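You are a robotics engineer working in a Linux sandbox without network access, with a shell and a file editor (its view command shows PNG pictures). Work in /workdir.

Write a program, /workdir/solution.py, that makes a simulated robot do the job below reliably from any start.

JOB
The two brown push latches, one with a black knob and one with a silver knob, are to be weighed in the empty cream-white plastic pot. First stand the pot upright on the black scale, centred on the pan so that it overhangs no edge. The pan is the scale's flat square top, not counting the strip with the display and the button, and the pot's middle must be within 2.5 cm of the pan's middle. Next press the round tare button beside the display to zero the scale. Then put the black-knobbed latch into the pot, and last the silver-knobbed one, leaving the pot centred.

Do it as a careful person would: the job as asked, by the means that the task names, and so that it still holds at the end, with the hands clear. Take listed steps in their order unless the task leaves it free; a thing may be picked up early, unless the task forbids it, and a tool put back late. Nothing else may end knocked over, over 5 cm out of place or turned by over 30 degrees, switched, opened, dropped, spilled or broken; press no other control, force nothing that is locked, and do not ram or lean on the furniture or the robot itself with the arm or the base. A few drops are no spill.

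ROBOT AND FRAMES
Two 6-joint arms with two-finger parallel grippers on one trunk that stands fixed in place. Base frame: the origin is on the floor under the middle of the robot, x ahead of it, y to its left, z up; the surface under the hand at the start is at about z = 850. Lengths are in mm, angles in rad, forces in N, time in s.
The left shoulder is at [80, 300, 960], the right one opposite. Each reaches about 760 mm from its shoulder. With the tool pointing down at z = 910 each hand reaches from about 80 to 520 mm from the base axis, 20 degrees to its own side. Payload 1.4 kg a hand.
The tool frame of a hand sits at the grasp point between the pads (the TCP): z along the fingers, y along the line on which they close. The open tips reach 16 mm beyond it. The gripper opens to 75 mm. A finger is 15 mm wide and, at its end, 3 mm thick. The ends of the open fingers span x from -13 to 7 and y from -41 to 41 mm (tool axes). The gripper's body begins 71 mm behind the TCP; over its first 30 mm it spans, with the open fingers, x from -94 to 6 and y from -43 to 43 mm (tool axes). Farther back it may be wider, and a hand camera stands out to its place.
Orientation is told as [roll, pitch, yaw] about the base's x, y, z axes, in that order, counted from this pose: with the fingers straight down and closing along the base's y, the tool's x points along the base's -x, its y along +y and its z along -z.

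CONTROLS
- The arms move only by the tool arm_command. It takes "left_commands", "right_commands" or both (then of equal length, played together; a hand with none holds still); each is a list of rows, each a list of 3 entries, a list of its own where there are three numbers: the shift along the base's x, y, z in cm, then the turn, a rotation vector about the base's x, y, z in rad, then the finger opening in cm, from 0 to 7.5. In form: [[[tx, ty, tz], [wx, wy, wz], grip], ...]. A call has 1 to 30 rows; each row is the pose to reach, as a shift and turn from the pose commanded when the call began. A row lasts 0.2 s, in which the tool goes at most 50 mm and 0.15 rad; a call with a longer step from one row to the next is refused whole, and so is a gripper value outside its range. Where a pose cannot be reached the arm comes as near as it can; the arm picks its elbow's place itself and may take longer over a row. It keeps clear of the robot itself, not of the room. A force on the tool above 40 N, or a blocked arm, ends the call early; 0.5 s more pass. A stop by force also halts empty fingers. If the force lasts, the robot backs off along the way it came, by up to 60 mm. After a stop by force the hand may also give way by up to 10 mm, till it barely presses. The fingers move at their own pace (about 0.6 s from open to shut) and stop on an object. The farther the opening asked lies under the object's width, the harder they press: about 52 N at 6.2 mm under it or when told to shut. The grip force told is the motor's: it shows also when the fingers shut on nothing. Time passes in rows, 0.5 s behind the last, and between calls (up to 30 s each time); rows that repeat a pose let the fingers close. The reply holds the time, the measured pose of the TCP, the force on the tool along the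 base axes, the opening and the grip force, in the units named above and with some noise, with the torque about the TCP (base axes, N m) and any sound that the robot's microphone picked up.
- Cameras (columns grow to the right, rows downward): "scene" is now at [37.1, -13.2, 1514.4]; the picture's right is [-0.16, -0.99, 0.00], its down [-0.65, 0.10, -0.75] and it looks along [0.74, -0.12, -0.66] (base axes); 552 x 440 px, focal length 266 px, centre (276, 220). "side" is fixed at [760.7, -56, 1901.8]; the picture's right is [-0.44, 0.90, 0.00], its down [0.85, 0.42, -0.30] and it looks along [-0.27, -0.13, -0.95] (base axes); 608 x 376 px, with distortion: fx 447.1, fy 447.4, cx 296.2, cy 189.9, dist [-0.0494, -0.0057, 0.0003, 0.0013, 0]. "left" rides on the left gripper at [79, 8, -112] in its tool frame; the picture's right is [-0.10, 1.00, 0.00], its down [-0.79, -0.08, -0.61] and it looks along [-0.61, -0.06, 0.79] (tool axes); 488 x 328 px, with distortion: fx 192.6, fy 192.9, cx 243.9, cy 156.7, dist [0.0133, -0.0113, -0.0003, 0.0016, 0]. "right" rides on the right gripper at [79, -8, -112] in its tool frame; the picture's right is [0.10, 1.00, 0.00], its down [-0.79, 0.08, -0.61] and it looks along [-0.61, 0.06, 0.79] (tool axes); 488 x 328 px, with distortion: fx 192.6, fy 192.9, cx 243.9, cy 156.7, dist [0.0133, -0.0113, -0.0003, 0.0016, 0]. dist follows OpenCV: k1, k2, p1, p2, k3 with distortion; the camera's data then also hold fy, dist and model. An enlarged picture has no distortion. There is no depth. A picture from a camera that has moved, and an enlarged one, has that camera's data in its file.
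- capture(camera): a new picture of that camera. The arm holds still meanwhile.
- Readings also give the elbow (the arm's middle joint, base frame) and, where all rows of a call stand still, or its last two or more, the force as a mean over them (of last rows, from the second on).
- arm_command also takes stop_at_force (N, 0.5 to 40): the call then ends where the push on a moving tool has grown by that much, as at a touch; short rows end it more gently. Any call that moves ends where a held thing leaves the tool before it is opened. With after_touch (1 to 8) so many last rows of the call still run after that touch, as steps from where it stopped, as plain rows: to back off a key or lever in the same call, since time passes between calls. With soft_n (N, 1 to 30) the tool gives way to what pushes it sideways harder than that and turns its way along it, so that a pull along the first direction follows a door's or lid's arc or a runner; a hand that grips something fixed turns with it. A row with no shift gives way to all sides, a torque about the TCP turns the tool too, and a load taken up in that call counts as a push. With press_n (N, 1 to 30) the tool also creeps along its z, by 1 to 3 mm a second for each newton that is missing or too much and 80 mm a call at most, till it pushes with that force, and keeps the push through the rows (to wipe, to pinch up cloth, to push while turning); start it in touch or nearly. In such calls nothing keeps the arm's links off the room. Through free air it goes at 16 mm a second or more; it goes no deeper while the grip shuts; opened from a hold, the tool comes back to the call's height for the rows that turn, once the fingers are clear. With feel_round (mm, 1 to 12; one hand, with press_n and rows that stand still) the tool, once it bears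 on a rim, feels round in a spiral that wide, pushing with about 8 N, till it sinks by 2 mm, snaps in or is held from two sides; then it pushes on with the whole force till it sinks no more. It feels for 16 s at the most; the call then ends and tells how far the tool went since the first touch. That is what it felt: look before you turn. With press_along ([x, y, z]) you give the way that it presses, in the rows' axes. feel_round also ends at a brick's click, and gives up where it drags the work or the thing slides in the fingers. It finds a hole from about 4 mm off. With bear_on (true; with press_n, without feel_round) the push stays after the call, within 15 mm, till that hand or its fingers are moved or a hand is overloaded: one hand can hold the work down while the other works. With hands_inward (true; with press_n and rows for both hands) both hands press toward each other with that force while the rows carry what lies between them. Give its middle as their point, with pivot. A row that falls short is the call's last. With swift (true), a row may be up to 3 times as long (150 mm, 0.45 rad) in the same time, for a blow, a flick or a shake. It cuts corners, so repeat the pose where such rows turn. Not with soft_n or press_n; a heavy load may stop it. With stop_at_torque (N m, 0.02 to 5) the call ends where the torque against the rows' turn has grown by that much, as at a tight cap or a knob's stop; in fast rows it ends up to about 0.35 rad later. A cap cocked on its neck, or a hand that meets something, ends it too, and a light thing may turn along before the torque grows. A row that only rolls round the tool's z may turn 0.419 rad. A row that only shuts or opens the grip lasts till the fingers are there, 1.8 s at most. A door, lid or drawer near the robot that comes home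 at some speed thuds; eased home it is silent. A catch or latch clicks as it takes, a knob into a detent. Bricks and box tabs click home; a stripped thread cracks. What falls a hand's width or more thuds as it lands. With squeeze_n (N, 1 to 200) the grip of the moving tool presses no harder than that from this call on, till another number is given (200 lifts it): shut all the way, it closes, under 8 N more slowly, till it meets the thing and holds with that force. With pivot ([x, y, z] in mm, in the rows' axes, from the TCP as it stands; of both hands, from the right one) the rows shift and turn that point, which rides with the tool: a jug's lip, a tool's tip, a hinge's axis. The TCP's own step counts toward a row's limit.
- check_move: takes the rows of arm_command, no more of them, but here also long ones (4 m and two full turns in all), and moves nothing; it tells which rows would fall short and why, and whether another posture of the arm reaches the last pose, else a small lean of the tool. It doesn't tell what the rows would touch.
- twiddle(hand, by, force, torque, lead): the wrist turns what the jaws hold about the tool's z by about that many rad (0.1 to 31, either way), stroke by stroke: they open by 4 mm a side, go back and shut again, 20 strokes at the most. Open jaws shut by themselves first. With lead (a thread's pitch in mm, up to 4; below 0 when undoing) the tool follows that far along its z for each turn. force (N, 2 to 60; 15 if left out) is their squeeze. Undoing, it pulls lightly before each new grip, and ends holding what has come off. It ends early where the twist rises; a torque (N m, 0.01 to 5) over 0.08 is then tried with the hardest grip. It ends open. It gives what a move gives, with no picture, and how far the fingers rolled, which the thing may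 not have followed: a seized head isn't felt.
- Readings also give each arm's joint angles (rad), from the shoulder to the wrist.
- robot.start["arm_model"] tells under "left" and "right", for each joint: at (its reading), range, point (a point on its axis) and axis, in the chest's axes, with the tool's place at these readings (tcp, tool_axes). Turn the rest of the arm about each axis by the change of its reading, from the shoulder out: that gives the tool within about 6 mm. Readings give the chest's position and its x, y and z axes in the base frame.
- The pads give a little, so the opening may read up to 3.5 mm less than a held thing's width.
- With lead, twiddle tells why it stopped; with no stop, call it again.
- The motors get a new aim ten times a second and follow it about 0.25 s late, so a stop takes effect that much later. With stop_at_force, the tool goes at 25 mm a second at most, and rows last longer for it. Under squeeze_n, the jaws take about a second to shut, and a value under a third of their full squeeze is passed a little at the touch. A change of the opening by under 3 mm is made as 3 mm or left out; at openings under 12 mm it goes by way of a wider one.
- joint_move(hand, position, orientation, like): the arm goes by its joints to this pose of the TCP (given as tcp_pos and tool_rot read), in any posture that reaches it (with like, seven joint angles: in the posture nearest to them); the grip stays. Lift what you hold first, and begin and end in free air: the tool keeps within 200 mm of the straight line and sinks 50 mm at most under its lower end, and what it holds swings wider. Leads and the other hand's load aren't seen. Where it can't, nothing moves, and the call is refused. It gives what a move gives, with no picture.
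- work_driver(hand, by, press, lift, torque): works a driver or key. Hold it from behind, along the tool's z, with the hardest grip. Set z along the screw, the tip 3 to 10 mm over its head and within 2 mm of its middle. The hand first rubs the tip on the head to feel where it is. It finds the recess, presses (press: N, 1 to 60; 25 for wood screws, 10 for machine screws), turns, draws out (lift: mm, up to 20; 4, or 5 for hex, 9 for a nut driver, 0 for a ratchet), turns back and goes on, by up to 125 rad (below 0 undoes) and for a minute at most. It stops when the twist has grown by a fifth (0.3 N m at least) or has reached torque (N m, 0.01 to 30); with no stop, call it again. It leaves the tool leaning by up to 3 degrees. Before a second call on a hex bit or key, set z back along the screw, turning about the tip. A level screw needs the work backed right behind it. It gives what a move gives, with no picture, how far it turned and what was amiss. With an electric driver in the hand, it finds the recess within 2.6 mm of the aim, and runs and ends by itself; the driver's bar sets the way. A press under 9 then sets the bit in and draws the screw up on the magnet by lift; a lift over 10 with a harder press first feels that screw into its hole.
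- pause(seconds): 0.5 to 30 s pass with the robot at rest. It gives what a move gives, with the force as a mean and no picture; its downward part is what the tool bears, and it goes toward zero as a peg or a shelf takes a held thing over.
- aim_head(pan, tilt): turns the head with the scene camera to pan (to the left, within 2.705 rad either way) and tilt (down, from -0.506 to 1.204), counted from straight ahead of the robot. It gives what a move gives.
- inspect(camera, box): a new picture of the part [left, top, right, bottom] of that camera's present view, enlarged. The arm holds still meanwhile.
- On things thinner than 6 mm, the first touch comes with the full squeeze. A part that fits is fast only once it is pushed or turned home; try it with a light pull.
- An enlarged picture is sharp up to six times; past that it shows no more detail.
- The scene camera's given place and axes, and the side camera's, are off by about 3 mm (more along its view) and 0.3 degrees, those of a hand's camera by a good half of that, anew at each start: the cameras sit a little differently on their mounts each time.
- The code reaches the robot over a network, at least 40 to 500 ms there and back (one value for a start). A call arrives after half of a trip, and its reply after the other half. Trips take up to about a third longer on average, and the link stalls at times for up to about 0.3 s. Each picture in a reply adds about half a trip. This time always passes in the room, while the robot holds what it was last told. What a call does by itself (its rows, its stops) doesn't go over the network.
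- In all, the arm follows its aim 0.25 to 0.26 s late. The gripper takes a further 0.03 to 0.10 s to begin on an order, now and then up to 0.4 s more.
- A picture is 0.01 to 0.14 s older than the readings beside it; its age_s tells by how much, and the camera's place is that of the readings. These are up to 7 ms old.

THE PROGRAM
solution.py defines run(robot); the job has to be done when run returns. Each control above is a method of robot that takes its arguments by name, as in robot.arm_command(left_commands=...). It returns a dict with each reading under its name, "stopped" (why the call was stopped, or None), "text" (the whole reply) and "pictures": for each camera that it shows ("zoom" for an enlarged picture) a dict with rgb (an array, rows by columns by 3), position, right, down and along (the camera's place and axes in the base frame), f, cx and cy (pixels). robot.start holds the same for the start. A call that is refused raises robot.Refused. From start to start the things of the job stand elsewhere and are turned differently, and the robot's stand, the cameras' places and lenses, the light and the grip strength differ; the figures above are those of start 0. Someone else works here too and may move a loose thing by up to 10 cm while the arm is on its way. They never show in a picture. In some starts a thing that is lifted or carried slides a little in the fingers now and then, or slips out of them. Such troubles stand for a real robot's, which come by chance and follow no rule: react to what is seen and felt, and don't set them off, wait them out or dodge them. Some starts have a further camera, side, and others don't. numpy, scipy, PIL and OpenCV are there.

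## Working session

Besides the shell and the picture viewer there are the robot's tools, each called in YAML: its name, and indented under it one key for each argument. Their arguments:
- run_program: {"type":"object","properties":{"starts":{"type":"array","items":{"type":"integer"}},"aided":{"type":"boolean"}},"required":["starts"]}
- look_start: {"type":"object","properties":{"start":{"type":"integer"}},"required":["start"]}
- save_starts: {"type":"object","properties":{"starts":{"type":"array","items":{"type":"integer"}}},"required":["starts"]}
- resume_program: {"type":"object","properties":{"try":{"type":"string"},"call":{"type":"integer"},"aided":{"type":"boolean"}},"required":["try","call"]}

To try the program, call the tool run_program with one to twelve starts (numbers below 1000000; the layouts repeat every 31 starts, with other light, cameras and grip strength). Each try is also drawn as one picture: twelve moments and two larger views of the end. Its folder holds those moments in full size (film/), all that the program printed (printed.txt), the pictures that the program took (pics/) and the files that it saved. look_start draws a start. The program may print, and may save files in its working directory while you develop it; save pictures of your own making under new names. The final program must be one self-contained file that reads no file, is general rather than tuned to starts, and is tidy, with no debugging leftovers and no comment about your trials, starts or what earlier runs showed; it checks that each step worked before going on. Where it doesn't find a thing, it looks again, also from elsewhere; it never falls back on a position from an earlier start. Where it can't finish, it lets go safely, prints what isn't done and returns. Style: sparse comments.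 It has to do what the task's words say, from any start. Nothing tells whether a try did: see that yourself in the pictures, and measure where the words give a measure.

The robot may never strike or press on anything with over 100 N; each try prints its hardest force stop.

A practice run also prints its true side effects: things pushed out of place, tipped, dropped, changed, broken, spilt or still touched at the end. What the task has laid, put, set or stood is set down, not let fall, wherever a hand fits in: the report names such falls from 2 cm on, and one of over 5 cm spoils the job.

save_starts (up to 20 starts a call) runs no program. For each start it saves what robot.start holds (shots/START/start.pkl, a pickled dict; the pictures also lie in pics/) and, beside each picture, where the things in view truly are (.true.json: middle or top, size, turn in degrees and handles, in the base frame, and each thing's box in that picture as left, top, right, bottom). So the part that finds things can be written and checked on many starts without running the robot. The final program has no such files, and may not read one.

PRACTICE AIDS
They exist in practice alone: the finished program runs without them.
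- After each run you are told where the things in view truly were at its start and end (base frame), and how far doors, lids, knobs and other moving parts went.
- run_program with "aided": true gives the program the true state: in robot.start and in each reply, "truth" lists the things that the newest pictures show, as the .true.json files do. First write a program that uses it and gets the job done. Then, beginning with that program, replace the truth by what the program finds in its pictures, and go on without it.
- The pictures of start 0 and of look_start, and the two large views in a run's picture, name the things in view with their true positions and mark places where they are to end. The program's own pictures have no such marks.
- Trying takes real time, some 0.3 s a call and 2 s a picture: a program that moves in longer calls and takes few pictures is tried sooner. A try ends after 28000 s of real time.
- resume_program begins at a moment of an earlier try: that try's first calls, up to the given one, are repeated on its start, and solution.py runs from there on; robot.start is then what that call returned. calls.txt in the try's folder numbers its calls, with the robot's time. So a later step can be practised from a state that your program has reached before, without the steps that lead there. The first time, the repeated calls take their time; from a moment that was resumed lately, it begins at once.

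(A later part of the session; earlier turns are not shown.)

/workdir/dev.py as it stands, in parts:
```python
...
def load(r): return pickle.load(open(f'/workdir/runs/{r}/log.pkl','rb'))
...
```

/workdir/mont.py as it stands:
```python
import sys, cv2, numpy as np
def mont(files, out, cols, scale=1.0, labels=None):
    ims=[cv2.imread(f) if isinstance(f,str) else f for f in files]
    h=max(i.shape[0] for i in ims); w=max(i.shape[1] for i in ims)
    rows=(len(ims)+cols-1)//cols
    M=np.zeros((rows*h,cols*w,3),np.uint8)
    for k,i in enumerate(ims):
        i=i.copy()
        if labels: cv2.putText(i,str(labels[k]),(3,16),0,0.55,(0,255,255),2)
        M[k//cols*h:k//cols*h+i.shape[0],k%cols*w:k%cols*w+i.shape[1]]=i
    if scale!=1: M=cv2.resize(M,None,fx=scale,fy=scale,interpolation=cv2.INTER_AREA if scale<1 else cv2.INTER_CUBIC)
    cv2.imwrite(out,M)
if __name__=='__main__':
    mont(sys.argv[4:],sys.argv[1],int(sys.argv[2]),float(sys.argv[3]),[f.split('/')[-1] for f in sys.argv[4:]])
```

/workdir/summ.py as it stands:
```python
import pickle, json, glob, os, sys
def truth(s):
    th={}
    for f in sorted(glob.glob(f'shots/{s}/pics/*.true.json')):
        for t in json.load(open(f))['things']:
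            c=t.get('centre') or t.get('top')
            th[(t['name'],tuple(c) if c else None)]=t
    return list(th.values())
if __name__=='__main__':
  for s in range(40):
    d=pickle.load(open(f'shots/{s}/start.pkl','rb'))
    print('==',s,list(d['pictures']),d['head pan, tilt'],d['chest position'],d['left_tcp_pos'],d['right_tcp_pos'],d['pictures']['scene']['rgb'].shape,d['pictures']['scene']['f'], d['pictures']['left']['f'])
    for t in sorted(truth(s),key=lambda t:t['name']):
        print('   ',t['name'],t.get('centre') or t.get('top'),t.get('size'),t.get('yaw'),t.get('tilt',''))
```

```bash
cd /workdir; cat src/p3_arm.py
```

```text
# ---------------------------------------------------------------- the arms

def tool_axes(heading, pitch, roll=0.0):
    """Fingers down, leant by pitch toward the heading, then rolled."""
    return turn(Z * heading) @ turn(-Y * pitch) @ turn(Z * roll) @ FINGERS_DOWN


def read_pose(reply, name):
    return Pose(reply[name + '_tcp_pos'], Rotation.from_euler('xyz', reply[name + '_tool_rot']).as_matrix() @ FINGERS_DOWN)


Posture = namedtuple('Posture', 'p R jacobian joints')


class Chain:
    """An arm's kinematics, with a running estimate of how the true hand differs from the readings."""
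    # Spread of: joint offsets, sag of the three lifting joints, offsets in the tool's and the base's axes.
    ERROR_SPREAD = np.r_[[0.01] * 3, [0.04] * 3, [0.008] * 3, [2] * 3, [0.004] * 3, [5] * 3, [0.005] * 3]
    LOCAL_SPREAD = np.r_[[1.5] * 3, [0.008] * 3]

    def __init__(self, start, name):
        model = {key: np.array(value, float) for key, value in start['arm_model'][name].items()}
        chest = Pose(start['chest position'], np.array(start['chest axes']).T)
        self.used = norm(model['axis']) > 0.5
        self.at, self.points = model['at'][self.used], chest(model['point'][self.used])
        self.axes = model['axis'][self.used] @ chest.R.T / norm(model['axis'][self.used])[:, None]
        self.low, self.high = model['range'][self.used].T
        self.tool = chest @ Pose(model['tcp'], Rotation.from_matrix(model['tool_axes'].T).as_matrix())
        self.fixes, self.weights, self.local = [], np.zeros(len(self.ERROR_SPREAD)), None

    def read(self, q):
        """The postures that the readings would tell at these rows of joint angles."""
        R, shift, joints, axes = np.tile(np.eye(3), (len(q), 1, 1)), 0, [], []
        for point, axis, angle in zip(self.points, self.axes, (q - self.at).T):
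            joints.append(R @ point + shift)
            axes.append(R @ axis)
            R = R @ Rotation.from_rotvec(np.outer(angle, axis)).as_matrix()
            shift = joints[-1] - R @ point
        p, joints, axes = R @ self.tool.p + shift, np.array(joints), np.array(axes)
        jacobian = np.concatenate([np.cross(axes, p - joints), axes], -1).transpose(1, 2, 0)
        return Posture(p, R @ self.tool.R, jacobian, joints.swapaxes(0, 1))

    @staticmethod
    def error_basis(posture):
        lever = posture.jacobian[:, 2:3, 1:4] / 400
        in_tool = np.zeros_like(posture.jacobian)
        in_tool[:, :3, :3] = in_tool[:, 3:, 3:] = posture.R
        return np.concatenate([posture.jacobian, posture.jacobian[..., 1:4] * lever, in_tool,
                               np.broadcast_to(np.eye(6), in_tool.shape)], -1)

    def likeness(self, q):
        return np.exp(-(norm(q[:, None] - [fix[0] for fix in self.fixes]) / 0.6) ** 2)

    def true(self, q):
        posture = self.read(q)
        if not self.fixes:
            return posture
        error = self.error_basis(posture) @ self.weights + self.likeness(q) @ self.local
        return posture._replace(p=posture.p + error[:, :3], R=Rotation.from_rotvec(error[:, 3:]).as_matrix() @ posture.R)

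    def learn(self, q, true_pose, covariance):
        """Takes in one measured hand pose; the newest counts most."""
        self.fixes.append((q, self.pose(q, self.read).step_to(true_pose), covariance))
        angles, errors, noise = (np.array(column) for column in zip(*self.fixes))
        basis = self.error_basis(self.read(angles)).reshape(-1, len(self.weights))
        age = np.diag([0.5] * (len(angles) - 1) + [0.05])
        spread = ((basis * self.ERROR_SPREAD ** 2) @ basis.T + block_diag(*noise)
                  + np.kron(self.likeness(angles) + age, np.diag(self.LOCAL_SPREAD ** 2)))
        pull = np.linalg.solve(spread, errors.ravel())
        self.weights = self.ERROR_SPREAD ** 2 * (pull @ basis)
        self.local = pull.reshape(-1, 6) * self.LOCAL_SPREAD ** 2

    def pose(self, q, model=None):
        posture = (model or self.true)(q[None])
        return Pose(posture.p[0], posture.R[0])

    def solve(self, poses, firmness=200.0):
        """Joint angles for each true pose, and by how much they miss; firmness weighs the turn."""
        p, R = np.array([pose.p for pose in poses]), np.array([pose.R for pose in poses])
        q = np.tile([0, 0.6, 1.4, 0.6, np.pi / 2, 0], (len(p), 1))
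        q[:, 0] = np.arctan2(*(p - self.points[0]).T[1::-1])
        low, high = self.low + 0.04, self.high - 0.04
        low[2] = STRAIGHTEST_ELBOW
        weight = np.r_[1, 1, 1, [firmness] * 3]
        for _ in range(16):
            posture = self.true(q)
            miss = np.c_[p - posture.p, Rotation.from_matrix(R @ posture.R.swapaxes(1, 2)).as_rotvec()] * weight
            free = np.ones_like(q)
            for _ in range(2):
                slopes = (posture.jacobian * weight[:, None] * free[:, None]).swapaxes(1, 2)
                step = np.linalg.solve(slopes @ slopes.swapaxes(1, 2) + 20 * np.eye(6), slopes @ miss[..., None])[..., 0]
                free = free * ~(((q <= low) & (step < 0)) | ((q >= high) & (step > 0)))
            q = np.clip(q + step / np.maximum(np.abs(step).max(1, keepdims=True) / 0.5, 1), low, high)
        return q, norm(miss)

    def strain(self, poses):
        """How awkward each pose is; infinite where it is out of reach."""
        q, miss = self.solve(poses)
        room = np.minimum(q - self.low, self.high - q)
        cost = (40 * np.maximum(0.25 - room, 0) ** 2).sum(1) + 12 * np.maximum(0.9 - q[:, 2], 0) ** 2
        return np.where(miss < 1, cost + 0.5 * (q[:, 4] - np.pi / 2) ** 2 + 0.1 * q[:, 5] ** 2, np.inf)


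class Arm:
    """One arm and its hand. Poses are true ones, in the frame of the bench's map."""

    def __init__(self, robot, name):
        self.robot, self.name, self.chain = robot, name, Chain(robot.start, name)
        self.mount = read_pose(robot.start, name).inverse() @ camera_pose(robot.start['pictures'][name])
        self.grip, self.load = FULL_OPENING, np.zeros((0, 3))
        self.note(robot.start)
        self.home = None

    def note(self, reply):
        self.reply, self.opening = reply, reply[self.name + '_opening']
        self.q = np.array(reply[self.name + '_joint angles'])[self.chain.used]

    @property
    def pose(self):
        return self.chain.pose(self.q)

    def send(self, steps, **options):
        """Runs rows of shift and turn; tells whether they ran to their end."""
        rows = [[(step[:3] / 10).tolist(), step[3:].tolist(), self.grip / 10] for step in steps]
        try:
            self.note(self.robot.arm_command(**{self.name + '_commands': rows}, **options))
        except self.robot.Refused as refusal:
            raise Setback(f'a move was refused: {refusal}')
        return not self.reply['stopped']

    def follow(self, q, pace=40, **options):
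        """Goes through the rows of joint angles, by pace mm a row at most."""
        posture = self.chain.read(np.r_[self.q[None], q])
        poses = [Pose(p, R) for p, R in zip(posture.p, posture.R)]
        aims = [poses[0]]
        for before, after in zip(poses, poses[1:]):
            step = before.step_to(after)
            count = int(max(norm(step[:3]) / pace, norm(step[3:]) / min(0.12, pace / 200))) + 1
            aims += [before.nudged(step * k / count) for k in range(1, count + 1)]
        for k in range(0, len(aims) - 1, 28):
            steps = [aims[k].step_to(aim) for aim in aims[k + 1:k + 29]]
            if not self.send(steps + steps[-1:], **options):
                return False
        return True

    def swing(self, q, pace=40):
        """Goes there by the joints."""
        span = self.pose.step_to(self.chain.pose(q))
        count = int(max(1.3 * norm(span[:3]) / pace, 1.2 * np.abs(q - self.q).max() / min(0.12, pace / 200))) + 1
        if not self.follow(np.linspace(self.q, q, count + 1)[1:], pace):
            raise Setback(f'the {self.name} arm was stopped on its way')

    def go(self, pose, pace=12, **options):
        """Goes there in a straight line; tells whether nothing stopped it."""
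        return self.follow(self.chain.solve([pose], 60)[0], pace, **options)

    def settle(self, pose, tolerance=1.2):
        """Goes there, and makes up for what the soft joints fall short."""
        aim = self.chain.pose(self.chain.solve([pose], 60)[0][0])
        for _ in range(5):
            step = self.pose.step_to(aim)
            if norm(step[:3]) < tolerance and norm(step[3:]) < 0.015:
                break
            if not self.go(aim):
                raise Setback(f'the {self.name} hand met something')

    def set_grip(self, opening, **options):
        self.grip = float(np.clip(opening, 0, FULL_OPENING))
        self.send([np.zeros(6)] * 3, **options)

    def look(self, bench):
        """A picture from the hand, which also corrects the hand's pose where the bench's grain shows."""
        view = View(self.robot.capture(camera=self.name)['pictures'][self.name], self.pose @ self.mount)
        fix = bench.locate(view, self.pose)
        if fix:
            self.chain.learn(self.q, self.pose.nudged(fix[0]), fix[1])
            view.pose = self.pose @ self.mount
        return view

    def body(self, q):
        """Points of the hand, its load and the forearm at each row of joint angles."""
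        posture = self.chain.true(q)
        hand = np.r_[hand_points(self.opening, 9), self.load] @ posture.R.swapaxes(1, 2) + posture.p[:, None]
        share = np.linspace(0, 1, 8)[:, None]
        forearm = posture.joints[:, 2:3] * share + posture.joints[:, 3:4] * (1 - share) - 38 * Z
        return np.concatenate([hand, forearm], 1)

    def travel(self, goal, room, pace=40, margin=18):
        """Goes to a pose by the shortest way that keeps clear of everything in the room."""
        start, end = self.pose, self.chain.solve([goal], 60)[0][0]
        lifts = (35, 70, 110, 150, 200)
        ups, downs = ([None, *self.chain.solve([pose.shifted(Z * lift) for lift in lifts], 25)[0]]
                      for pose in (start, goal))

        def cost(way):
            legs = [np.linspace(a, b, 14) for a, b in zip([self.q, *way], way)]
            gaps = room.clearance(self.body(np.concatenate(legs))).min(1)
            track = self.chain.true(np.concatenate(legs)).p
            wanted = np.minimum(margin, np.minimum(gaps[0] + 0.3 * norm(track - track[0]),
                                                   gaps[-1] + 0.3 * norm(track - track[-1])) - 1)
            return 200 * max((wanted - gaps).max(), 0) + norm(np.diff(track, axis=0)).sum() + 40 * len(way)

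        ways = [[q for q in (up, down, end) if q is not None] for up in ups for down in downs]
        for q in min(ways, key=cost):
            self.swing(q, pace)
```

```bash
cd /workdir; cat src/p4_job.py; cat src/dbg.py; cat dev.py
```

```text
# ---------------------------------------------------------------- planning

def box_gap(points, half):
    beyond = np.abs(points) - half
    return norm(np.maximum(beyond, 0)) + np.minimum(beyond.max(-1), 0)


class Room(namedtuple('Room', 'bench scale pot latches clutter')):
    """What one survey has found. Latches are listed by the knob's colour."""

    def clearance(self, points, wary=True):
        """How far each point is from the nearest thing; wary also counts things of unknown height."""
        gaps = [points[..., 2] - BENCH_Z, box_gap(self.scale.inverse()(points) - 10 * Z, [*SCALE_HALF, 10])]
        gaps += [box_gap(latch.inverse()(points) - 7.5 * Z, [31, 17, 15]) for latch in self.latches.values()]
        if self.pot:
            local = self.pot.inverse()(points)
            gaps.append(box_gap(np.stack([norm(local[..., :2]), local[..., 2] - POT_H / 2], -1), [POT_R, POT_H / 2]))
        if wary:
            aside = lookup(self.clutter, self.bench.pixel(points.reshape(len(points), -1, 3)))
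            gaps.append(np.maximum(aside.reshape(gaps[0].shape), points[..., 2] - BENCH_Z - CLUTTER_H))
        return np.min(gaps, 0)

    def without(self, name):
        return self._replace(pot=None if name == 'pot' else self.pot,
                             latches={key: pose for key, pose in self.latches.items() if key != name})

    def floor(self, place):
        return PAN_Z if box_gap(self.scale.inverse()(place)[:2], SCALE_HALF) < 0 else BENCH_Z

    def pot_offset(self):
        """How far the pot is from the pan's middle; infinite if it does not stand on the pan."""
        standing = self.pot.R[2, 2] > 0.995 and self.pot.p[2] > PAN_Z - 6
        return norm((self.pot.p - self.scale(PAN))[:2]) if standing else np.inf

    def crowding(self, poses, points, margin=10):
        """The cost of holding these points of the hand at each pose."""
        points = np.array([pose(points) for pose in poses])
        high = points[..., 2] > BENCH_Z + 12
        known, wary = (np.where(high, self.clearance(points, wary), margin).min(1) for wary in (False, True))
        cost = 0.4 * np.maximum(margin - known, 0) + 0.15 * np.maximum(margin + 8 - wary, 0)
        return np.where(known > 2, cost, np.inf)


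def pot_grip(pitch, side):
    """The tool's pose in the pot's frame, with the wall between the fingers."""
    R = tool_axes(0, pitch)
    lowest = (finger_points(0) @ R[2]).min()
    return Pose([-PAD @ R[0], side * (POT_R + POT_INNER_R) / 2, POT_H - POT_GRIP_DEPTH - lowest], R)


def best_heading(arm, room, pot, grip, lift, opening):
    """The cost and the tool pose for holding a pot at this pose, turned as suits the arm."""
    toward = np.arctan2(*(pot.p - arm.chain.points[0])[1::-1])
    upright = Pose(pot.p, turn(np.cross(Z, pot.R[:, 2])))
    poses = [upright @ Pose(R=turn(Z * (toward + off))) @ grip for off in np.arange(-1.2, 1.21, 0.15)]
    cost = (arm.chain.strain(poses) + 0.5 * arm.chain.strain([pose.shifted(Z * lift) for pose in poses])
            + room.without('pot').crowding(poses, hand_points(opening, 9)))
    return cost.min(), poses[cost.argmin()]


def plan_pot_move(arms, room, goal):
    plans = []
    for arm, pitch, side in itertools.product(arms, np.radians(np.arange(5, 76, 10)), (1, -1)):
        grip = pot_grip(pitch, side)
        pick_cost, pick = best_heading(arm, room, room.pot, grip, 55, 50)
        if pick_cost < np.inf:
            cost = pick_cost + best_heading(arm, room, goal, grip, 45, 30)[0] + 3 * (pitch - 0.45) ** 2
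            plans.append((cost, arm, pick))
    return min(plans, key=lambda plan: plan[0], default=(np.inf, None, None))


Grip = namedtuple('Grip', 'tool width risk')


def latch_grips(latch, floor):
    """Ways to take the latch as it lies."""
    holds = [(Y, x * X, 2 * BODY_HALF[1], floor, abs(x) / 40) for x in (-21, -10, 10, 21)]
    holds += [(Z, 19 * X, 2 * BODY_HALF[2], floor, 0.5), (Z, KNOB * (1, 1, 0.5), 30, floor, 0.8)]
    if latch.R[2, 2] > 0.95:
        holds += [(axis, KNOB, 2 * KNOB_R, floor + 2 * BODY_HALF[2], 1.5) for axis in circle(1, 0, 12)[:6]]
    grips = []
    for (axis, centre, width, ground, risk), sign in itertools.product(holds, (1, -1)):
        across = sign * latch.R @ axis
        if abs(across[2]) > 0.55:
            continue
        down = across * across[2] - Z
        level = np.column_stack([np.cross(across, down) / norm(down), across, down / norm(down)])
        for pitch in np.radians([-25, -15, -5, 5, 15, 25, 35, 43, 50]):
            R = level @ turn(-Y * pitch)
            place = latch(centre) - R @ PAD
            lowest = place[2] + (hand_points(width + 10, 9) @ R[2]).min()
            rise = max(ground + TIP_CLEARANCE - lowest, -3)
            if rise < 7:
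                grips.append(Grip(Pose(place + Z * rise, R), width, risk + max(rise, 0) / 5))
    return grips


def deepest(R, held, width, floor):
    """Where in the pot's frame the tool gets lowest with these axes, and the fall that is left."""
    latch, hand = held(LATCH_POINTS) @ R.T, hand_points(width + RELEASE_WIDENING) @ R.T
    hand = hand[hand[:, 2].argsort()]
    flat = np.float32(np.r_[latch, hand][:, :2])
    fits, too_many = 0, len(hand)
    while too_many - fits > 1:
        count = (fits + too_many) // 2
        if cv2.minEnclosingCircle(flat[:len(latch) + count])[1] < POT_INNER_R - WALL_CLEARANCE:
            fits = count
        else:
            too_many = count
    z = max(POT_H + 2 - hand[fits, 2], floor - latch[:, 2].min())
    middle = cv2.minEnclosingCircle(flat[:len(latch) + np.searchsorted(hand[:, 2], POT_H + 2 - z)])[0]
    gap, centre = z + latch[:, 2].min() - floor, z + (R @ held.p)[2] - floor - BODY_HALF[2]
    return Pose([-middle[0], -middle[1], z], R), (gap + centre) / 2


def pot_approaches(arm, pot):
    """The hand's axes that reach into the pot, with their strain."""
    toward = np.arctan2(*(pot.p - arm.chain.points[0])[1::-1])
    approaches = []
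    for pitch, roll in itertools.product(np.radians(np.arange(10, 81, 7)), (-0.9, -0.45, 0, 0.45, 0.9)):
        poses = [Pose(pot.p + Z * 70, tool_axes(toward + off, pitch, roll)) for off in (-0.4, -0.2, 0, 0.2, 0.4)]
        approaches.append(poses)
    poses = sum(approaches, [])
    cost = (arm.chain.strain(poses) + 0.3 * arm.chain.strain([pose.shifted(Z * 50) for pose in poses])).reshape(-1, 5)
    return [(row.min(), options[row.argmin()].R) for row, options in zip(cost, approaches) if row.min() < np.inf]


def plan_release(approaches, held, width, floor):
    """The cost, the tool's pose from the pot's foot, and the fall of the gentlest release."""
    plans = []
    for strain, R in approaches:
        pose, fall = deepest(R, held, width, floor)
        plans.append((strain + fall / 4, pose, fall))
    return min(plans, key=lambda plan: plan[0], default=(np.inf, None, np.inf))


# ---------------------------------------------------------------- the job

class Job:
    def __init__(self, robot):
        self.robot = robot
        self.arms = [Arm(robot, 'left'), Arm(robot, 'right')]
        self.room, self.overview = None, None
        self.in_pot = []

    def park(self):
        for arm, side in zip(self.arms, (1, -1)):
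            home = Pose([200, side * 560, 1060], tool_axes(side * 1.0, 0.4))
            if self.room is None:
                arm.go(Pose(arm.pose.p + 130 * Z, tool_axes(0, 0.3)), 30)
                arm.swing(arm.chain.solve([home], 60)[0][0])
            elif norm(arm.pose.p - home.p) > 60:
                arm.travel(home, self.room)

    def zoom(self, place, share):
        """An enlarged view of a place from the head; share is its width over its distance."""
        half = np.array([1, 0.8]) * max(self.overview.f * share, self.overview.size[0] / 6) / 2
        centre = np.clip(self.overview.project(place), half, self.overview.size - half)
        box = np.r_[centre - half, centre + half].astype(int).tolist()
        return View(self.robot.inspect(camera='scene', box=box)['pictures']['zoom'])

    def survey(self):
        self.park()
        if self.overview is None:
            self.robot.aim_head(pan=-0.1, tilt=0.9)
            self.overview = View(self.robot.capture(camera='scene')['pictures']['scene'])
        bench = Bench([self.overview] + [self.zoom(np.array([550, y, BENCH_Z]), 0.68) for y in (330, -330, 0)])
        guess = bench.scale_guess()
        self.scale_view = self.zoom(guess.p + 20 * Z, 0.4)
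        scale, met = find_scale(self.scale_view, guess)
        DBG('scale', self.scale_view, scale_edges, scale, met)
        if met < 0.35:
            raise Setback('the scale was not found')
        room = Room(bench, scale, None, {}, None)
        place = bench.pot_guess(PAN_Z)[1]
        if room.floor(place) == BENCH_Z:
            place = bench.pot_guess(BENCH_Z)[1]
        view = self.scale_view if norm(place - scale(PAN)) < 40 else self.zoom(place + 50 * Z, 0.3)
        pot, met = find_pot(view, place, room.floor(place))
        DBG('pot', view, pot_edges, pot, met)
        if met < 0.55:
            raise Setback('the pot was not found')
        for place in bench.latch_guesses()[:2 - len(self.in_pot)]:
            view = self.zoom(place, 0.3)
            fit = find_latch(view, place, room.floor(place))
            DBG('latch', view, latch_edges, fit.pose, fit.score, fit.knob_light)
            room.latches['black' if fit.knob_light < -0.35 else 'silver'] = fit.pose
        self.room = room._replace(pot=pot, clutter=bench.clutter([scale(SCALE_TOP), pot(POT_SOLID)] + [
            latch(LATCH_POINTS) for latch in room.latches.values()]))

    def see_pot(self, arm, expected):
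        view = arm.look(self.room.bench)
        score, row, column = rim_match(*view.flatten(expected @ Pose(POT_H * Z), (80, 80)))
        pose = expected @ Pose([row - 80, column - 80, 0])
        pose, met = fit_edges(view, pot_edges, pose, [5, 5, 4, 0.01, 0.01, 0], (5, 3, 2, 1.5))
        DBG('see_pot', view, pot_edges, pose, met, score, pose.p - expected.p)
        return pose

    def move_pot(self, goal):
        room = self.room
        cost, arm, pick = plan_pot_move(self.arms, room, goal)
        if cost == np.inf:
            raise Setback('no hand reaches both the pot and the pan')
        grip = room.pot.inverse() @ pick
        DBG('pot plan', arm.name, cost, pick)
        arm.grip = 45
        arm.travel(pick.shifted(Z * 55), room)
        for _ in range(2):
            pot = self.see_pot(arm, room.pot)
            pick = pot @ grip
            arm.settle(pick.shifted(Z * 40))
        arm.go(pick)
        arm.settle(pick)
        arm.set_grip(0, squeeze_n=30)
        held = arm.pose.inverse() @ pot
        arm.load = held(POT_SOLID)
        arm.go(pick.shifted(Z * (PAN_Z + 14 - pot.p[2])))
        self.see_pot(arm, arm.pose @ held)
        place = best_heading(arm, room, goal, Pose(R=pot.R) @ held.inverse(), 45, 30)
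        place = best_heading(arm, room, goal, Pose(R=turn(-Z * np.arctan2(*pick.R[:2, 1][::-1]) + Z * np.pi / 2)) @ Pose(R=pot.R) @ held.inverse(), 45, 30)[1]
        arm.travel(place.shifted(Z * 14), room.without('pot'), 20, 10)
        for _ in range(2):
            pot = self.see_pot(arm, arm.pose @ held)
            place = arm.pose.shifted(goal.p - pot.p)
            arm.settle(place.shifted(Z * 9))
        arm.go(place.shifted(-Z), 4)
        arm.set_grip(24)
        arm.load = np.zeros((0, 3))
        arm.go(arm.pose.shifted(Z * 45))
        self.room = room._replace(pot=goal)

    def read_display(self):
        view = self.zoom(self.room.scale(DISPLAY), 0.2)
        DBG('display', view, display_ink(view, self.room.scale))

    def tare(self):
        room = self.room
        button = room.scale(BUTTON)
        plans = []
        for arm in self.arms:
            toward = np.arctan2(*(button - arm.chain.points[0])[1::-1])
            poses = [Pose(button, tool_axes(toward + off, pitch, roll)) @ Pose(-PRESSING_CORNER)
                     for off, pitch, roll in lattice((-0.4, 0, 0.4), np.radians(np.arange(10, 51, 5)), (0,))]
            cost = (arm.chain.strain(poses) + arm.chain.strain([pose.shifted(Z * 40) for pose in poses])
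                    + room.crowding([pose.shifted(Z * 14) for pose in poses], hand_points(0, 9), 14))
            plans.append((cost.min(), arm, poses[cost.argmin()]))
        cost, arm, press = min(plans, key=lambda plan: plan[0])
        DBG('tare plan', arm.name, cost, press)
        arm.grip = 0
        arm.travel(press.shifted(Z * 45), room)
        for height in (20, 8):
            view = arm.look(room.bench)
            DBG('button', view, lambda v, p: circle(9, BUTTON[2], 16, BUTTON), room.scale)
            arm.settle(press.shifted(Z * height))
        arm.go(press.shifted(-Z * 5), 3)
        arm.look(room.bench)
        self.read_display()
        arm.go(press.shifted(Z * 40))

    def put_in(self, colour, extra=0):
        room = self.room
        latch, floor = room.latches[colour], POT_FLOOR + 2 + 30 * len(self.in_pot)
        grips = latch_grips(latch, room.floor(latch.p))
        plans = []
        for arm in self.arms:
            poses = [grip.tool for grip in grips]
            costs = (arm.chain.strain(poses) + [grip.risk for grip in grips]
                     + room.without(colour).crowding(poses, hand_points(56, 9)))
            approaches = pot_approaches(arm, room.pot) if costs.min() < np.inf else []
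            for k in costs.argsort()[:40]:
                if costs[k] < np.inf:
                    cost, _, fall = plan_release(approaches, grips[k].tool.inverse() @ latch, grips[k].width, floor)
                    plans.append((cost + costs[k], arm, grips[k], approaches, fall))
        cost, arm, grip, approaches, fall = min(plans, key=lambda plan: plan[0])
        held = grip.tool.inverse() @ latch
        DBG('latch plan', arm.name, cost, grip.tool, grip.width, fall, held)
        arm.grip = 56
        arm.travel(grip.tool.shifted(Z * 60), room)
        for height in (35, 25):
            view = arm.look(room.bench)
            fit = fit_latch(view, [latch], 15, [5, 5, 3, 0.01, 0.01, 0.08])
            DBG('see_latch', view, latch_edges, fit.pose, fit.score, fit.pose.p - latch.p)
            pick = fit.pose @ held.inverse()
            arm.settle(pick.shifted(Z * height))
        arm.go(pick)
        arm.settle(pick)
        arm.set_grip(0, squeeze_n=40)
        arm.load = held(LATCH_POINTS)
        arm.go(pick.shifted(Z * 25))
        view = arm.look(room.bench)
        view.pose = arm.mount
        fit = fit_latch(view, [held], 10, [4, 2, 4, 0.03, 0.15, 0.03])
        DBG('held', view, latch_edges, fit.pose, fit.score, held.step_to(fit.pose))
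        held = fit.pose
        _, release, fall = plan_release(approaches, held, grip.width, floor)
        lowest = release(np.r_[arm.load, finger_points(grip.width)])[:, 2].min()
        above = POT_H + 15 - lowest
        DBG('release plan', release, fall, above)
        arm.travel(release.shifted(room.pot.p + Z * above), room.without(colour), 25)
        for _ in range(2):
            pot = self.see_pot(arm, room.pot)
            arm.settle(release.shifted(pot.p + Z * (above - 8)))
        arm.go(release.shifted(pot.p + Z * extra), 8)
        arm.settle(release.shifted(pot.p + Z * extra))
        view = arm.look(room.bench)
        DBG('deep', view, pot_edges, pot, (arm.pose @ held).p - pot.p, (arm.pose @ held)(LATCH_POINTS)[:, 2].min() - pot.p[2])
        arm.set_grip(grip.width + RELEASE_WIDENING)
        arm.load = np.zeros((0, 3))
        arm.go(release.shifted(pot.p + Z * above), 12)
        self.in_pot.append(colour)


def run(robot):
    job = Job(robot)
    job.survey()
    job.move_pot(Pose(job.room.scale(PAN)))
    job.survey()
    job.read_display()
    job.tare()
    job.survey()
    job.read_display()
    job.put_in('black')
    job.survey()
    job.read_display()
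    job.put_in('silver', 45)
    job.survey()
    job.read_display()

import pickle, time, traceback
LOG = []
def _fmt(a):
    if isinstance(a, Pose):
        z = a.R[:, 2]
        if z[2] < -0.1:
            return '%s pitch %.0f head %.0f ydir %.0f/%.0f' % (np.round(a.p, 1), np.degrees(np.arccos(np.clip(-z[2], -1, 1))), np.degrees(np.arctan2(z[1], z[0])), np.degrees(np.arctan2(a.R[1, 1], a.R[0, 1])), np.degrees(np.arcsin(a.R[2, 1])))
        return '%s rot%s' % (np.round(a.p, 1), np.degrees(turn_vector(a.R)).round())
    if isinstance(a, np.ndarray):
        return str(np.round(a, 2 if a.size == 6 else 1)) if a.size < 20 else 'arr'
    if isinstance(a, (float, np.floating)):
        return '%.2f' % a
    return str(a)
NOTES = []
def DBG(tag, *args):
    np.set_printoptions(suppress=True, linewidth=200)
    args = list(args)
    if args and isinstance(args[0], View):
        view = args.pop(0); im = np.uint8(np.clip(view.rgb - 6, 0, 255))[..., ::-1].copy()
        try:
            if args and callable(args[0]):
                edges = args.pop(0)
                for u in view.project(args[0](edges(view, args[0])[:, :3])):
                    cv2.circle(im, tuple(np.int32(np.clip(u, -999, 999) * 16)), 10, (0, 255, 0), -1, cv2.LINE_AA, 4)
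            elif args and isinstance(args[0], np.ndarray) and args[0].ndim == 2:
                k = args[0]; im[:k.shape[0], :k.shape[1]] = np.uint8(k * 255)[..., None]
        except Exception: pass
        cv2.imwrite('d%03d_%s.jpg' % (len(LOG), tag.replace(' ', '_')), im)
    line = '%d %s %s' % (len(LOG), tag, ' '.join(map(_fmt, args)))
    NOTES.append(line)
    if tag.startswith('!'): print(line)
class Logged:
    def __init__(s, r): s.r = r; s.start = r.start; s.Refused = r.Refused
    def __getattr__(s, name):
        def call(**kw):
            out = getattr(s.r, name)(**kw); LOG.append((name, kw, out))
            if name == 'arm_command':
                h = 'left' if 'left_commands' in kw else 'right'; rows = kw[h + '_commands']
                extra = [l for l in out['text'].split('\n') if not l.startswith(('left', 'right', 't:', 'chest', 'head'))]
                NOTES.append('   %d t%.0f %s n%d d%s g%.0f -> %s op %.1f gf %.0f F%s %s' % (len(LOG), out['t'], h[0], len(rows), np.round(np.array(rows[-1][0]) * 10, 1), rows[-1][2] * 10, out[h + '_tcp_pos'], out[h + '_opening'], out[h + '_grasp_force'], np.round(out[h + '_wrist_force']), ' | '.join(extra)[:300]))
                if out['stopped'] or 'sound' in out['text']: print(len(LOG), 'STOP' if out['stopped'] else '', ' | '.join(extra)[:200])
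            return out
        return call
_locate = Bench.locate
def _loc(self, view, tool):
    f = _locate(self, view, tool)
    DBG('fix', tool, *(['none'] if f is None else [f[0][:3], np.degrees(f[0][3:]), 'sd', np.sqrt(np.diag(f[1]))[:3]]))
    return f
Bench.locate = _loc
_run = run
def run(robot):
    t0 = time.process_time()
    try: _run(Logged(robot))
    except Exception: print(traceback.format_exc()[-900:])
    finally:
        print('calls', len(LOG), 'pics', sum(n in ('capture', 'inspect') for n, _, _ in LOG), 'cpu %.0f' % (time.process_time() - t0))
        open('notes.txt', 'w').write('\n'.join(NOTES) + '\n')
        pickle.dump((robot.start, LOG), open('log.pkl', 'wb'))
import pickle,time,sys,glob
exec(''.join(open(f'/workdir/src/{p}.py').read() for p in ['p1_head','p2_vision','p3_arm','p4_job']))
from summ import truth
from mont import mont
np.set_printoptions(suppress=True,linewidth=220,precision=1)
def DBG(*a): pass
def img(view): return np.uint8(np.clip(view.rgb-6,0,255))[...,::-1].copy()
def draw(view,edges,pose,im=None,col=(0,255,0)):
    im=img(view) if im is None else im
    for u in view.project(pose(edges(view,pose)[:,:3])): cv2.circle(im,tuple(np.int32(np.clip(u,-999,999)*16)),10,col,-1,cv2.LINE_AA,4)
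    return im
def load(r): return pickle.load(open(f'/workdir/runs/{r}/log.pkl','rb'))
def replay(r):
    """gives {call number: (View, arm name, tool pose)} for all pictures, and the first bench"""
    st,L=load(r)
    class Rb: start=st
    A={h:Arm(Rb,h) for h in('left','right')}; V={}; B=None; zs=[]
    for k,(n,kw,o) in enumerate(L):
        if n=='arm_command':
            for h in A:
                if h+'_commands' in kw: A[h].note(o)
        if n=='inspect' or (n=='capture' and kw['camera']=='scene'):
            v=View(list(o['pictures'].values())[0]); V[k+1]=(v,None,None); zs.append(v)
            if len(zs)==4: B=Bench(zs)
        elif n=='capture':
            a=A[kw['camera']]; v=View(o['pictures'][a.name],a.pose@a.mount); f=B.locate(v,a.pose)
            if f: a.chain.learn(a.q,a.pose.nudged(f[0]),f[1]); v.pose=a.pose@a.mount
            V[k+1]=(v,a.name,a.pose)
    return V,B
```

```bash
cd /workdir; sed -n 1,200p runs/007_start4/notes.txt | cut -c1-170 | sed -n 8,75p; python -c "
from dev import *
st,L=load('007_start4')
print([k for k in L[-20][2].keys()])
for n,kw,o in L:
    if n=='arm_command' and 'click' in o['text']: print({k:v for k,v in o.items() if k not in('pictures',)}); break
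"
```

```text
13 latch [ 552.6 -329.6  857.3] rot[-0. -0. 46.] 0.64 0.02
13 pot plan left 0.34 [437.2 242.  954.9] pitch 45 head -7 ydir 83/-0
   14 t23 l n14 d[ 237.9 -316.6  -52.2] g45 -> [437.8, 242.8, 1010.0] op 45.1 gf 0 F[ 3. -0.  2.] 
15 fix [ 437.8  242.8 1010.2] pitch 45 head -8 ydir 83/-0 [-1.8  0.7  2.7] [-0.2 -1.6 -0.3] sd [3.1 3.3 3.5]
15 see_pot [378.5 272.1 857.3] rot[-0. -0. -0.] 0.24 0.25 [-61.4  77.6  -3.5]
   16 t26 l n10 d[-61.3  76.  -21.4] g45 -> [379.8, 318.5, 990.9] op 45.1 gf 0 F[ 2. -0.  1.] 
   17 t28 l n2 d[-3.5  0.2 -2. ] g45 -> [374.9, 319.0, 987.7] op 45.1 gf 0 F[-0. -0. -1.] 
   18 t29 l n2 d[2.  0.2 1.7] g45 -> [375.0, 318.8, 987.8] op 45.1 gf 0 F[-1. -0. -1.] 
   19 t30 l n2 d[2.  0.2 1.7] g45 -> [375.7, 319.3, 988.1] op 45.1 gf 0 F[-1. -1. -1.] 
   20 t31 l n2 d[ 1.1 -0.5  0.7] g45 -> [376.2, 318.8, 988.5] op 45.1 gf 0 F[-4. -1. -2.] 
21 fix [375.1 319.6 991.4] pitch 45 head -7 ydir 83/-0 [-2.2  0.5  1.5] [-0.4 -0.3 -0.2] sd [0.9 2.  0.9]
21 see_pot [511.  276.3 861.4] rot[ 2.  5. -0.] 0.31 0.41 [71.1 81.8  0.6]
   22 t35 l n13 d[142.9   0.5   3.1] g45 -> [520.4, 320.0, 995.8] op 45.1 gf 0 F[-5.  0. -2.] 
   23 t36 l n2 d[-1.9 -0.6 -3.9] g45 -> [519.8, 320.5, 993.6] op 45.1 gf 0 F[-2.  0.  0.] 
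   24 t38 l n2 d[-0.8 -0.9 -1.2] g45 -> [518.5, 319.7, 992.2] op 45.1 gf 0 F[-2.  0. -0.] 
   25 t39 l n5 d[  0.8  -0.4 -39.7] g45 -> [519.5, 319.5, 956.1] op 45.1 gf 0 F[0. 0. 3.] 
   26 t40 l n2 d[-1.  -0.1 -4.3] g45 -> [518.1, 318.7, 950.3] op 45.1 gf 0 F[-0. -0.  2.] 
   27 t42 l n2 d[0.  0.3 1.5] g45 -> [518.1, 318.7, 950.3] op 45.1 gf 0 F[-1.  1.  1.] 
   28 t43 l n2 d[0.  0.6 1.5] g45 -> [517.6, 318.7, 950.5] op 45.1 gf 0 F[3. 0. 1.] 
   29 t44 l n2 d[0.9 0.6 1.9] g45 -> [518.2, 319.3, 951.4] op 45.1 gf 0 F[-3. -0. -2.] 
   30 t47 l n3 d[0. 0. 0.] g0 -> [518.5, 319.1, 951.6] op 0.0 gf 34 F[-1.  0.  0.] 
   31 t49 l n3 d[ 0.  -0.4 21. ] g0 -> [517.8, 319.0, 962.6] op 0.0 gf 34 F[ 0. -0. -1.] 
32 fix [515.3 319.7 966.7] pitch 39 head -6 ydir 83/1 [ 1.5  1.6 -0.8] [-0.1 -0.4  0.2] sd [0.7 1.1 0.9]
32 see_pot [438.9 193.8 878.8] rot[-1.  5. -0.] 0.26 0.19 [-69.3 -81.2   7. ]
   33 t51 l n4 d[ 0.2  0.  35. ] g0 -> [518.6, 319.6, 997.1] op 0.0 gf 34 F[ 1. -1. -2.] 
   34 t56 l n20 d[  45.7 -278.7  -24.9] g0 -> [565.1, 40.2, 985.2] op 0.0 gf 35 F[-10.   7.  -5.] 
35 fix [563.4  40.3 989.8] pitch 41 head -13 ydir 76/1 [ 1.9  0.1 -2.5] [ 0.4 -0.1 -0.1] sd [0.6 1.2 0.7]
35 see_pot [565.2  77.6 897.4] rot[ 2.  4. -7.] 0.22 0.15 [11.5 81.4  2.6]
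   36 t59 l n8 d[-13.7 -79.1 -20.7] g0 -> [550.9, -38.1, 963.9] op 0.0 gf 34 F[-4.  4. -1.] 
37 fix [551.1 -38.1 966.7] pitch 42 head -13 ydir 75/1 [ 0.5 -0.6 -2.3] [ 0.4  0.1 -0.1] sd [0.6 1.2 0.7]
37 see_pot [545.6 -67.1 869.4] rot[ 2.  5. -8.] 0.24 0.18 [ 2.8 15.2 -2.1]
   38 t62 l n7 d[ 6.2 64.5  6.2] g0 -> [556.2, 24.2, 958.3] op 0.0 gf 34 F[ 8. -5.  1.] 
   39 t63 l n2 d[ 0.8  2.6 11.5] g0 -> [557.5, 26.4, 966.3] op 0.0 gf 34 F[ 0. -0. -2.] 
   40 t64 l n2 d[-0.7 -0.2  4.1] g0 -> [558.1, 26.5, 971.0] op 0.0 gf 34 F[ 2. -2. -0.] 
   41 t66 l n2 d[-1.1 -0.3 -1.1] g0 -> [557.6, 26.7, 973.6] op 0.0 gf 34 F[ 5. -5.  1.] 
   42 t67 l n2 d[-0.3 -0.8 -3.1] g0 -> [556.4, 26.2, 972.5] op 0.0 gf 34 F[ 5. -3.  1.] 
   43 t69 l n5 d[  0.6  -0.  -12.5] g0 -> [557.1, 26.5, 963.5] op 0.0 gf 34 F[ 3. -3.  2.] 
   44 t71 l n3 d[0. 0. 0.] g24 -> [556.9, 26.1, 963.4] op 24.1 gf 0 F[-0. -1.  0.] 
   45 t72 l n5 d[-0.2  0.1 45.5] g24 -> [556.8, 26.7, 1018.9] op 24.1 gf 0 F[-4.  3. -2.] 
   46 t79 l n27 d[-353.6  529.1   39.4] g24 -> [205.8, 558.2, 1050.0] op 24.1 gf 0 F[2. 2. 2.] 
50 scale [533.5  -2.3 850. ] rot[ 0. -0.  0.] 0.92
51 pot [440.4 195.1 860.5] rot[ 0. -1. -0.] 0.96
52 latch [ 503.8 -172.8  857.3] rot[   0.    0. -175.] 0.47 -0.87
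53 latch [ 552.6 -329.6  857.3] rot[-0. -0. 46.] 0.65 0.01
54 display arr
54 tare plan right 1.10 [449.6 -56.4 887.6] pitch 10 head 32 ydir 122/0
   55 t91 r n23 d[ 247.9  506.6 -131.6] g0 -> [448.8, -53.5, 938.0] op 0.0 gf 46 F[-5. -3. -2.] 
56 fix [448.1 -53.3 937.4] pitch 10 head 36 ydir 122/1 [ 2.9 -4.8  1.2] [ 0.5 -0.4  1. ] sd [0.2 0.6 0.4]
56 button [533.5  -2.3 850. ] rot[ 0. -0.  0.]
   57 t94 r n4 d[ -1.5   1.5 -30.9] g0 -> [447.7, -51.7, 909.4] op 0.0 gf 46 F[1. 0. 1.] 
   58 t95 r n2 d[-0.6  0.  -2.9] g0 -> [446.8, -52.1, 906.2] op 0.0 gf 47 F[-3. -2.  0.] 
59 fix [449.8 -56.7 907.5] pitch 10 head 30 ydir 122/-0 [-0.3 -0.6 -0.8] [ 0.   0.2 -0.1] sd [0.2 0.4 0.3]
59 button [533.5  -2.3 850. ] rot[ 0. -0.  0.]
   60 t97 r n2 d[  0.1   0.8 -11.1] g0 -> [448.3, -50.8, 896.4] op 0.0 gf 46 F[ 0. -0.  0.] 
   61 t98 r n2 d[-1.  -0.4 -0.8] g0 -> [445.7, -52.3, 890.7] op 0.0 gf 46 F[1. 1. 1.] 
   62 t99 r n2 d[1.2 1.2 4.7] g0 -> [446.2, -51.3, 889.8] op 0.0 gf 46 F[2. 0. 0.] 
   63 t100 r n2 d[ 0.7 -0.2  6. ] g0 -> [446.4, -51.4, 891.0] op 0.0 gf 46 F[ 2.  2. -1.] 
   64 t102 r n2 d[0.8 0.  4.2] g0 -> [447.1, -51.7, 894.4] op 0.0 gf 46 F[ 2.  1. -2.] 
   65 t104 r n6 d[ -0.1   0.6 -12.1] g0 -> [448.0, -50.6, 887.4] op 0.0 gf 46 F[5. 3. 1.] 
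66 fix [450.6 -56.4 887.7] pitch 10 head 32 ydir 122/-0 [-0.1  0.6 -0.2] [-0.1 -0.1  0.2] sd [0.2 0.4 0.3]
67 display arr
   68 t107 r n5 d[-1.1 -0.5 39.7] g0 -> [447.5, -51.1, 929.8] op 0.0 gf 45 F[-2. -1. -1.] 
   69 t112 r n23 d[-247.  -503.6  129.6] g0 -> [200.7, -556.0, 1061.1] op 0.0 gf 46 F[ 1. -3.  3.] 
73 scale [533.5  -2.2 850. ] rot[ 0. -0.  0.] 0.90
74 pot [440.3 194.7 860.6] rot[-0. -1. -0.] 0.93
75 latch [ 503.8 -172.7  857.3] rot[   0.    0. -175.] 0.48 -0.86
76 latch [ 552.6 -329.6  857.3] rot[-0. -0. 46.] 0.64 0.02
77 display arr
['stopped', 'text', 'taken', 'pictures']
```

```bash
cd /workdir; python - <<'E'
from dev import *
st,L=load('007_start16')
for k,(n,kw,o) in enumerate(L):
    if n=='arm_command' and 'click' in o['text']: print(k, list(o.keys())); print(o['text'][-300:]); break
for r in ('007_start16','007_start4'):
    st,L=load(r)
    for k,(n,kw,o) in enumerate(L):
        if o.get('stopped'): print(r,k,o['stopped'])
E
grep -n "see_latch\|held\|latch plan\|release plan\|deep\|see_pot\|button" runs/007_start16/notes.txt | cut -c1-200;  grep -n "see_latch\|held\|latch plan\|release plan\|deep\|see_pot" runs/007_start4/notes.txt | tail -14 | cut -c1-200
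```

```text
66 ['stopped', 'text', 't', 'left_tcp_pos', 'left_tool_rot', 'left_wrist_force', 'left_ft_torque', 'left_opening', 'left_grasp_force', 'left_joint angles', 'left_elbow', 'right_tcp_pos', 'right_tool_rot', 'right_wrist_force', 'right_ft_torque', 'right_opening', 'right_grasp_force', 'right_joint angles', 'right_elbow', "right joints allow a turn about the tool's z of", 'chest position', 'chest axes', 'head pan, tilt', 'heard', 'pictures']
angles: [0.295, 0.122, 0.0, 2.183, 0.122, 1.316, -0.41]
right_elbow: [110.1, -284.9, 1221.9]
right joints allow a turn about the tool's z of: [2.618, -1.571]
chest position: [0.0, 0.0, 960.0]
chest axes: [[1.0, 0.0, 0.0], [0.0, 1.0, 0.0], [0.0, 0.0, 1.0]]
head pan, tilt: [-0.099, 0.901]
heard: click
13:16 see_pot [446.5 210.  866.8] rot[ 1. -5. -0.] 0.81 0.55 [17.1 19.7  5.5]
19:21 see_pot [403.2 267.9 861.7] rot[ 5. -0. -0.] 0.29 0.24 [-26.3  77.6   0.4]
34:35 see_pot [453.9 182.6 866.6] rot[ 1. -1. -0.] 0.60 0.29 [ 51.7 -82.5 -10.2]
37:37 see_pot [ 553.4 -204.3  870.3] rot[  2.  -0. -23.] 0.58 0.27 [ 18.4 -94.8  -5.5]
41:40 see_pot [ 562.8 -105.1  876.5] rot[ -1.   7. -23.] 0.38 0.30 [ 42.9 -88.2 -10.6]
57:56 button [ 517.1 -111.8  850. ] rot[-0. -0. -0.]
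63:61 button [ 517.1 -111.8  850. ] rot[-0. -0. -0.]
79:78 latch plan right 6.76 [ 411.8 -275.2  884.1] pitch 15 head -82 ydir -172/0 25.00 16.32 [ 0.1 -4.  27.8] pitch 15 head -0 ydir -119/-7
83:81 see_latch [ 417.1 -281.6  857.6] rot[ -0.  -0. -53.] 0.53 [0.4 0.3 0.3]
86:83 see_latch [ 426.9 -266.6  866.8] rot[  0.  -0. -49.] -0.30 [10.2 15.3  9.5]
101:97 held [ -4.9 -19.1  41.3] pitch 16 head 6 ydir -116/-9 0.50 [ -5.08 -15.12  13.48   0.01  -0.02   0.05]
102:97 release plan [-3.6 13.7 73.3] pitch 17 head 22 ydir 62/13 8.01 92.44
107:101 see_pot [ 510.1 -121.7  872. ] rot[-1. -1. -0.] 0.89 0.28 [ 9.1 -1.9 -8.1]
114:107 see_pot [ 509.8 -121.9  872.2] rot[-1. -1. -0.] 0.87 0.27 [ 8.8 -2.1 -7.9]
126:118 deep [ 509.8 -121.9  872.2] rot[-1. -1. -0.] [ 3.9 -1.3 32.3] 8.95
134:127 latch plan right 3.03 [ 613.2 -397.   884.6] pitch 25 head -26 ydir 64/-0 25.00 0.28 [12.7  4.  24.2] pitch 25 head -180 ydir -62/-12
137:129 see_latch [ 613.6 -392.2  857.8] rot[ -0.   0. 124.] 0.58 [-0.2  0.6  0.5]
144:135 see_latch [ 613.2 -391.8  858.7] rot[ -0.   1. 124.] 0.46 [-0.5  1.   1.4]
159:149 held [17.5  2.5 26.4] pitch 25 head 179 ydir -63/-12 0.43 [ 4.81 -1.53  2.24  0.01 -0.   -0.01]
160:149 release plan [ 7.6  1.6 76. ] pitch 24 head 22 ydir 112/0 0.22 74.12
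164:152 see_pot [ 508.1 -123.8  873.6] rot[-0. -0. -0.] 0.75 0.51 [ 6.8 -3.9 -6.3]
171:158 see_pot [ 508.5 -122.9  872.7] rot[-0. -0. -0.] 0.82 0.37 [ 7.2 -3.  -7.2]
179:165 deep [ 508.5 -122.9  872.7] rot[-0. -0. -0.] [ 1.8  1.4 90.9] 83.29
87:86 see_latch [ 503.7 -172.2  858.2] rot[   1.   -0. -175.] 0.35 [-0.2  0.6  0.9]
99:97 held [17.  -5.3 20.6] pitch 48 head 176 ydir -114/21 0.18 [-1.67 -1.28  3.28  0.02 -0.03 -0.05]
100:97 release plan [10.2 -2.8 65.3] pitch 31 head -15 ydir 75/0 19.97 91.54
104:100 see_pot [446.6 200.  853.6] rot[-0. -1. -0.] 0.71 0.39 [ 6.3  5.2 -7. ]
108:103 see_pot [446.6 200.5 852.7] rot[-0. -1. -0.] 0.79 0.28 [ 6.3  5.7 -7.9]
112:106 deep [446.6 200.5 852.7] rot[-0. -1. -0.] [ 5.6 -6.9 38.6] 22.00
120:116 latch plan right 7.71 [ 539.2 -333.5  882.7] pitch 50 head -14 ydir 76/0 25.00 18.46 [11.7  6.9 25.7] pitch 50 head 180 ydir 42/-42
123:118 see_latch [ 552.5 -329.2  858.1] rot[ 0. -0. 47.] 0.47 [-0.2  0.4  0.8]
130:124 see_latch [ 552.6 -329.4  857.9] rot[-0. -0. 47.] 0.40 [-0.   0.2  0.6]
138:131 held [12.1  7.8 24.1] pitch 48 head 179 ydir 41/-40 0.24 [ 0.45  0.82 -1.54  0.01 -0.03  0.  ]
139:131 release plan [ -1.5   9.2 100.3] pitch 45 head 64 ydir -164/-34 18.92 70.00
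144:135 see_pot [448.3 197.5 853.5] rot[ 1. -0.  0.] 0.79 0.29 [ 7.7  2.  -6.4]
151:141 see_pot [448.7 197.1 853.2] rot[ 1. -0.  0.] 0.85 0.26 [ 8.1  1.6 -6.7]
161:150 deep [448.7 197.1 853.2] rot[ 1. -0.  0.] [  5.9  13.6 119.1] 90.70
```

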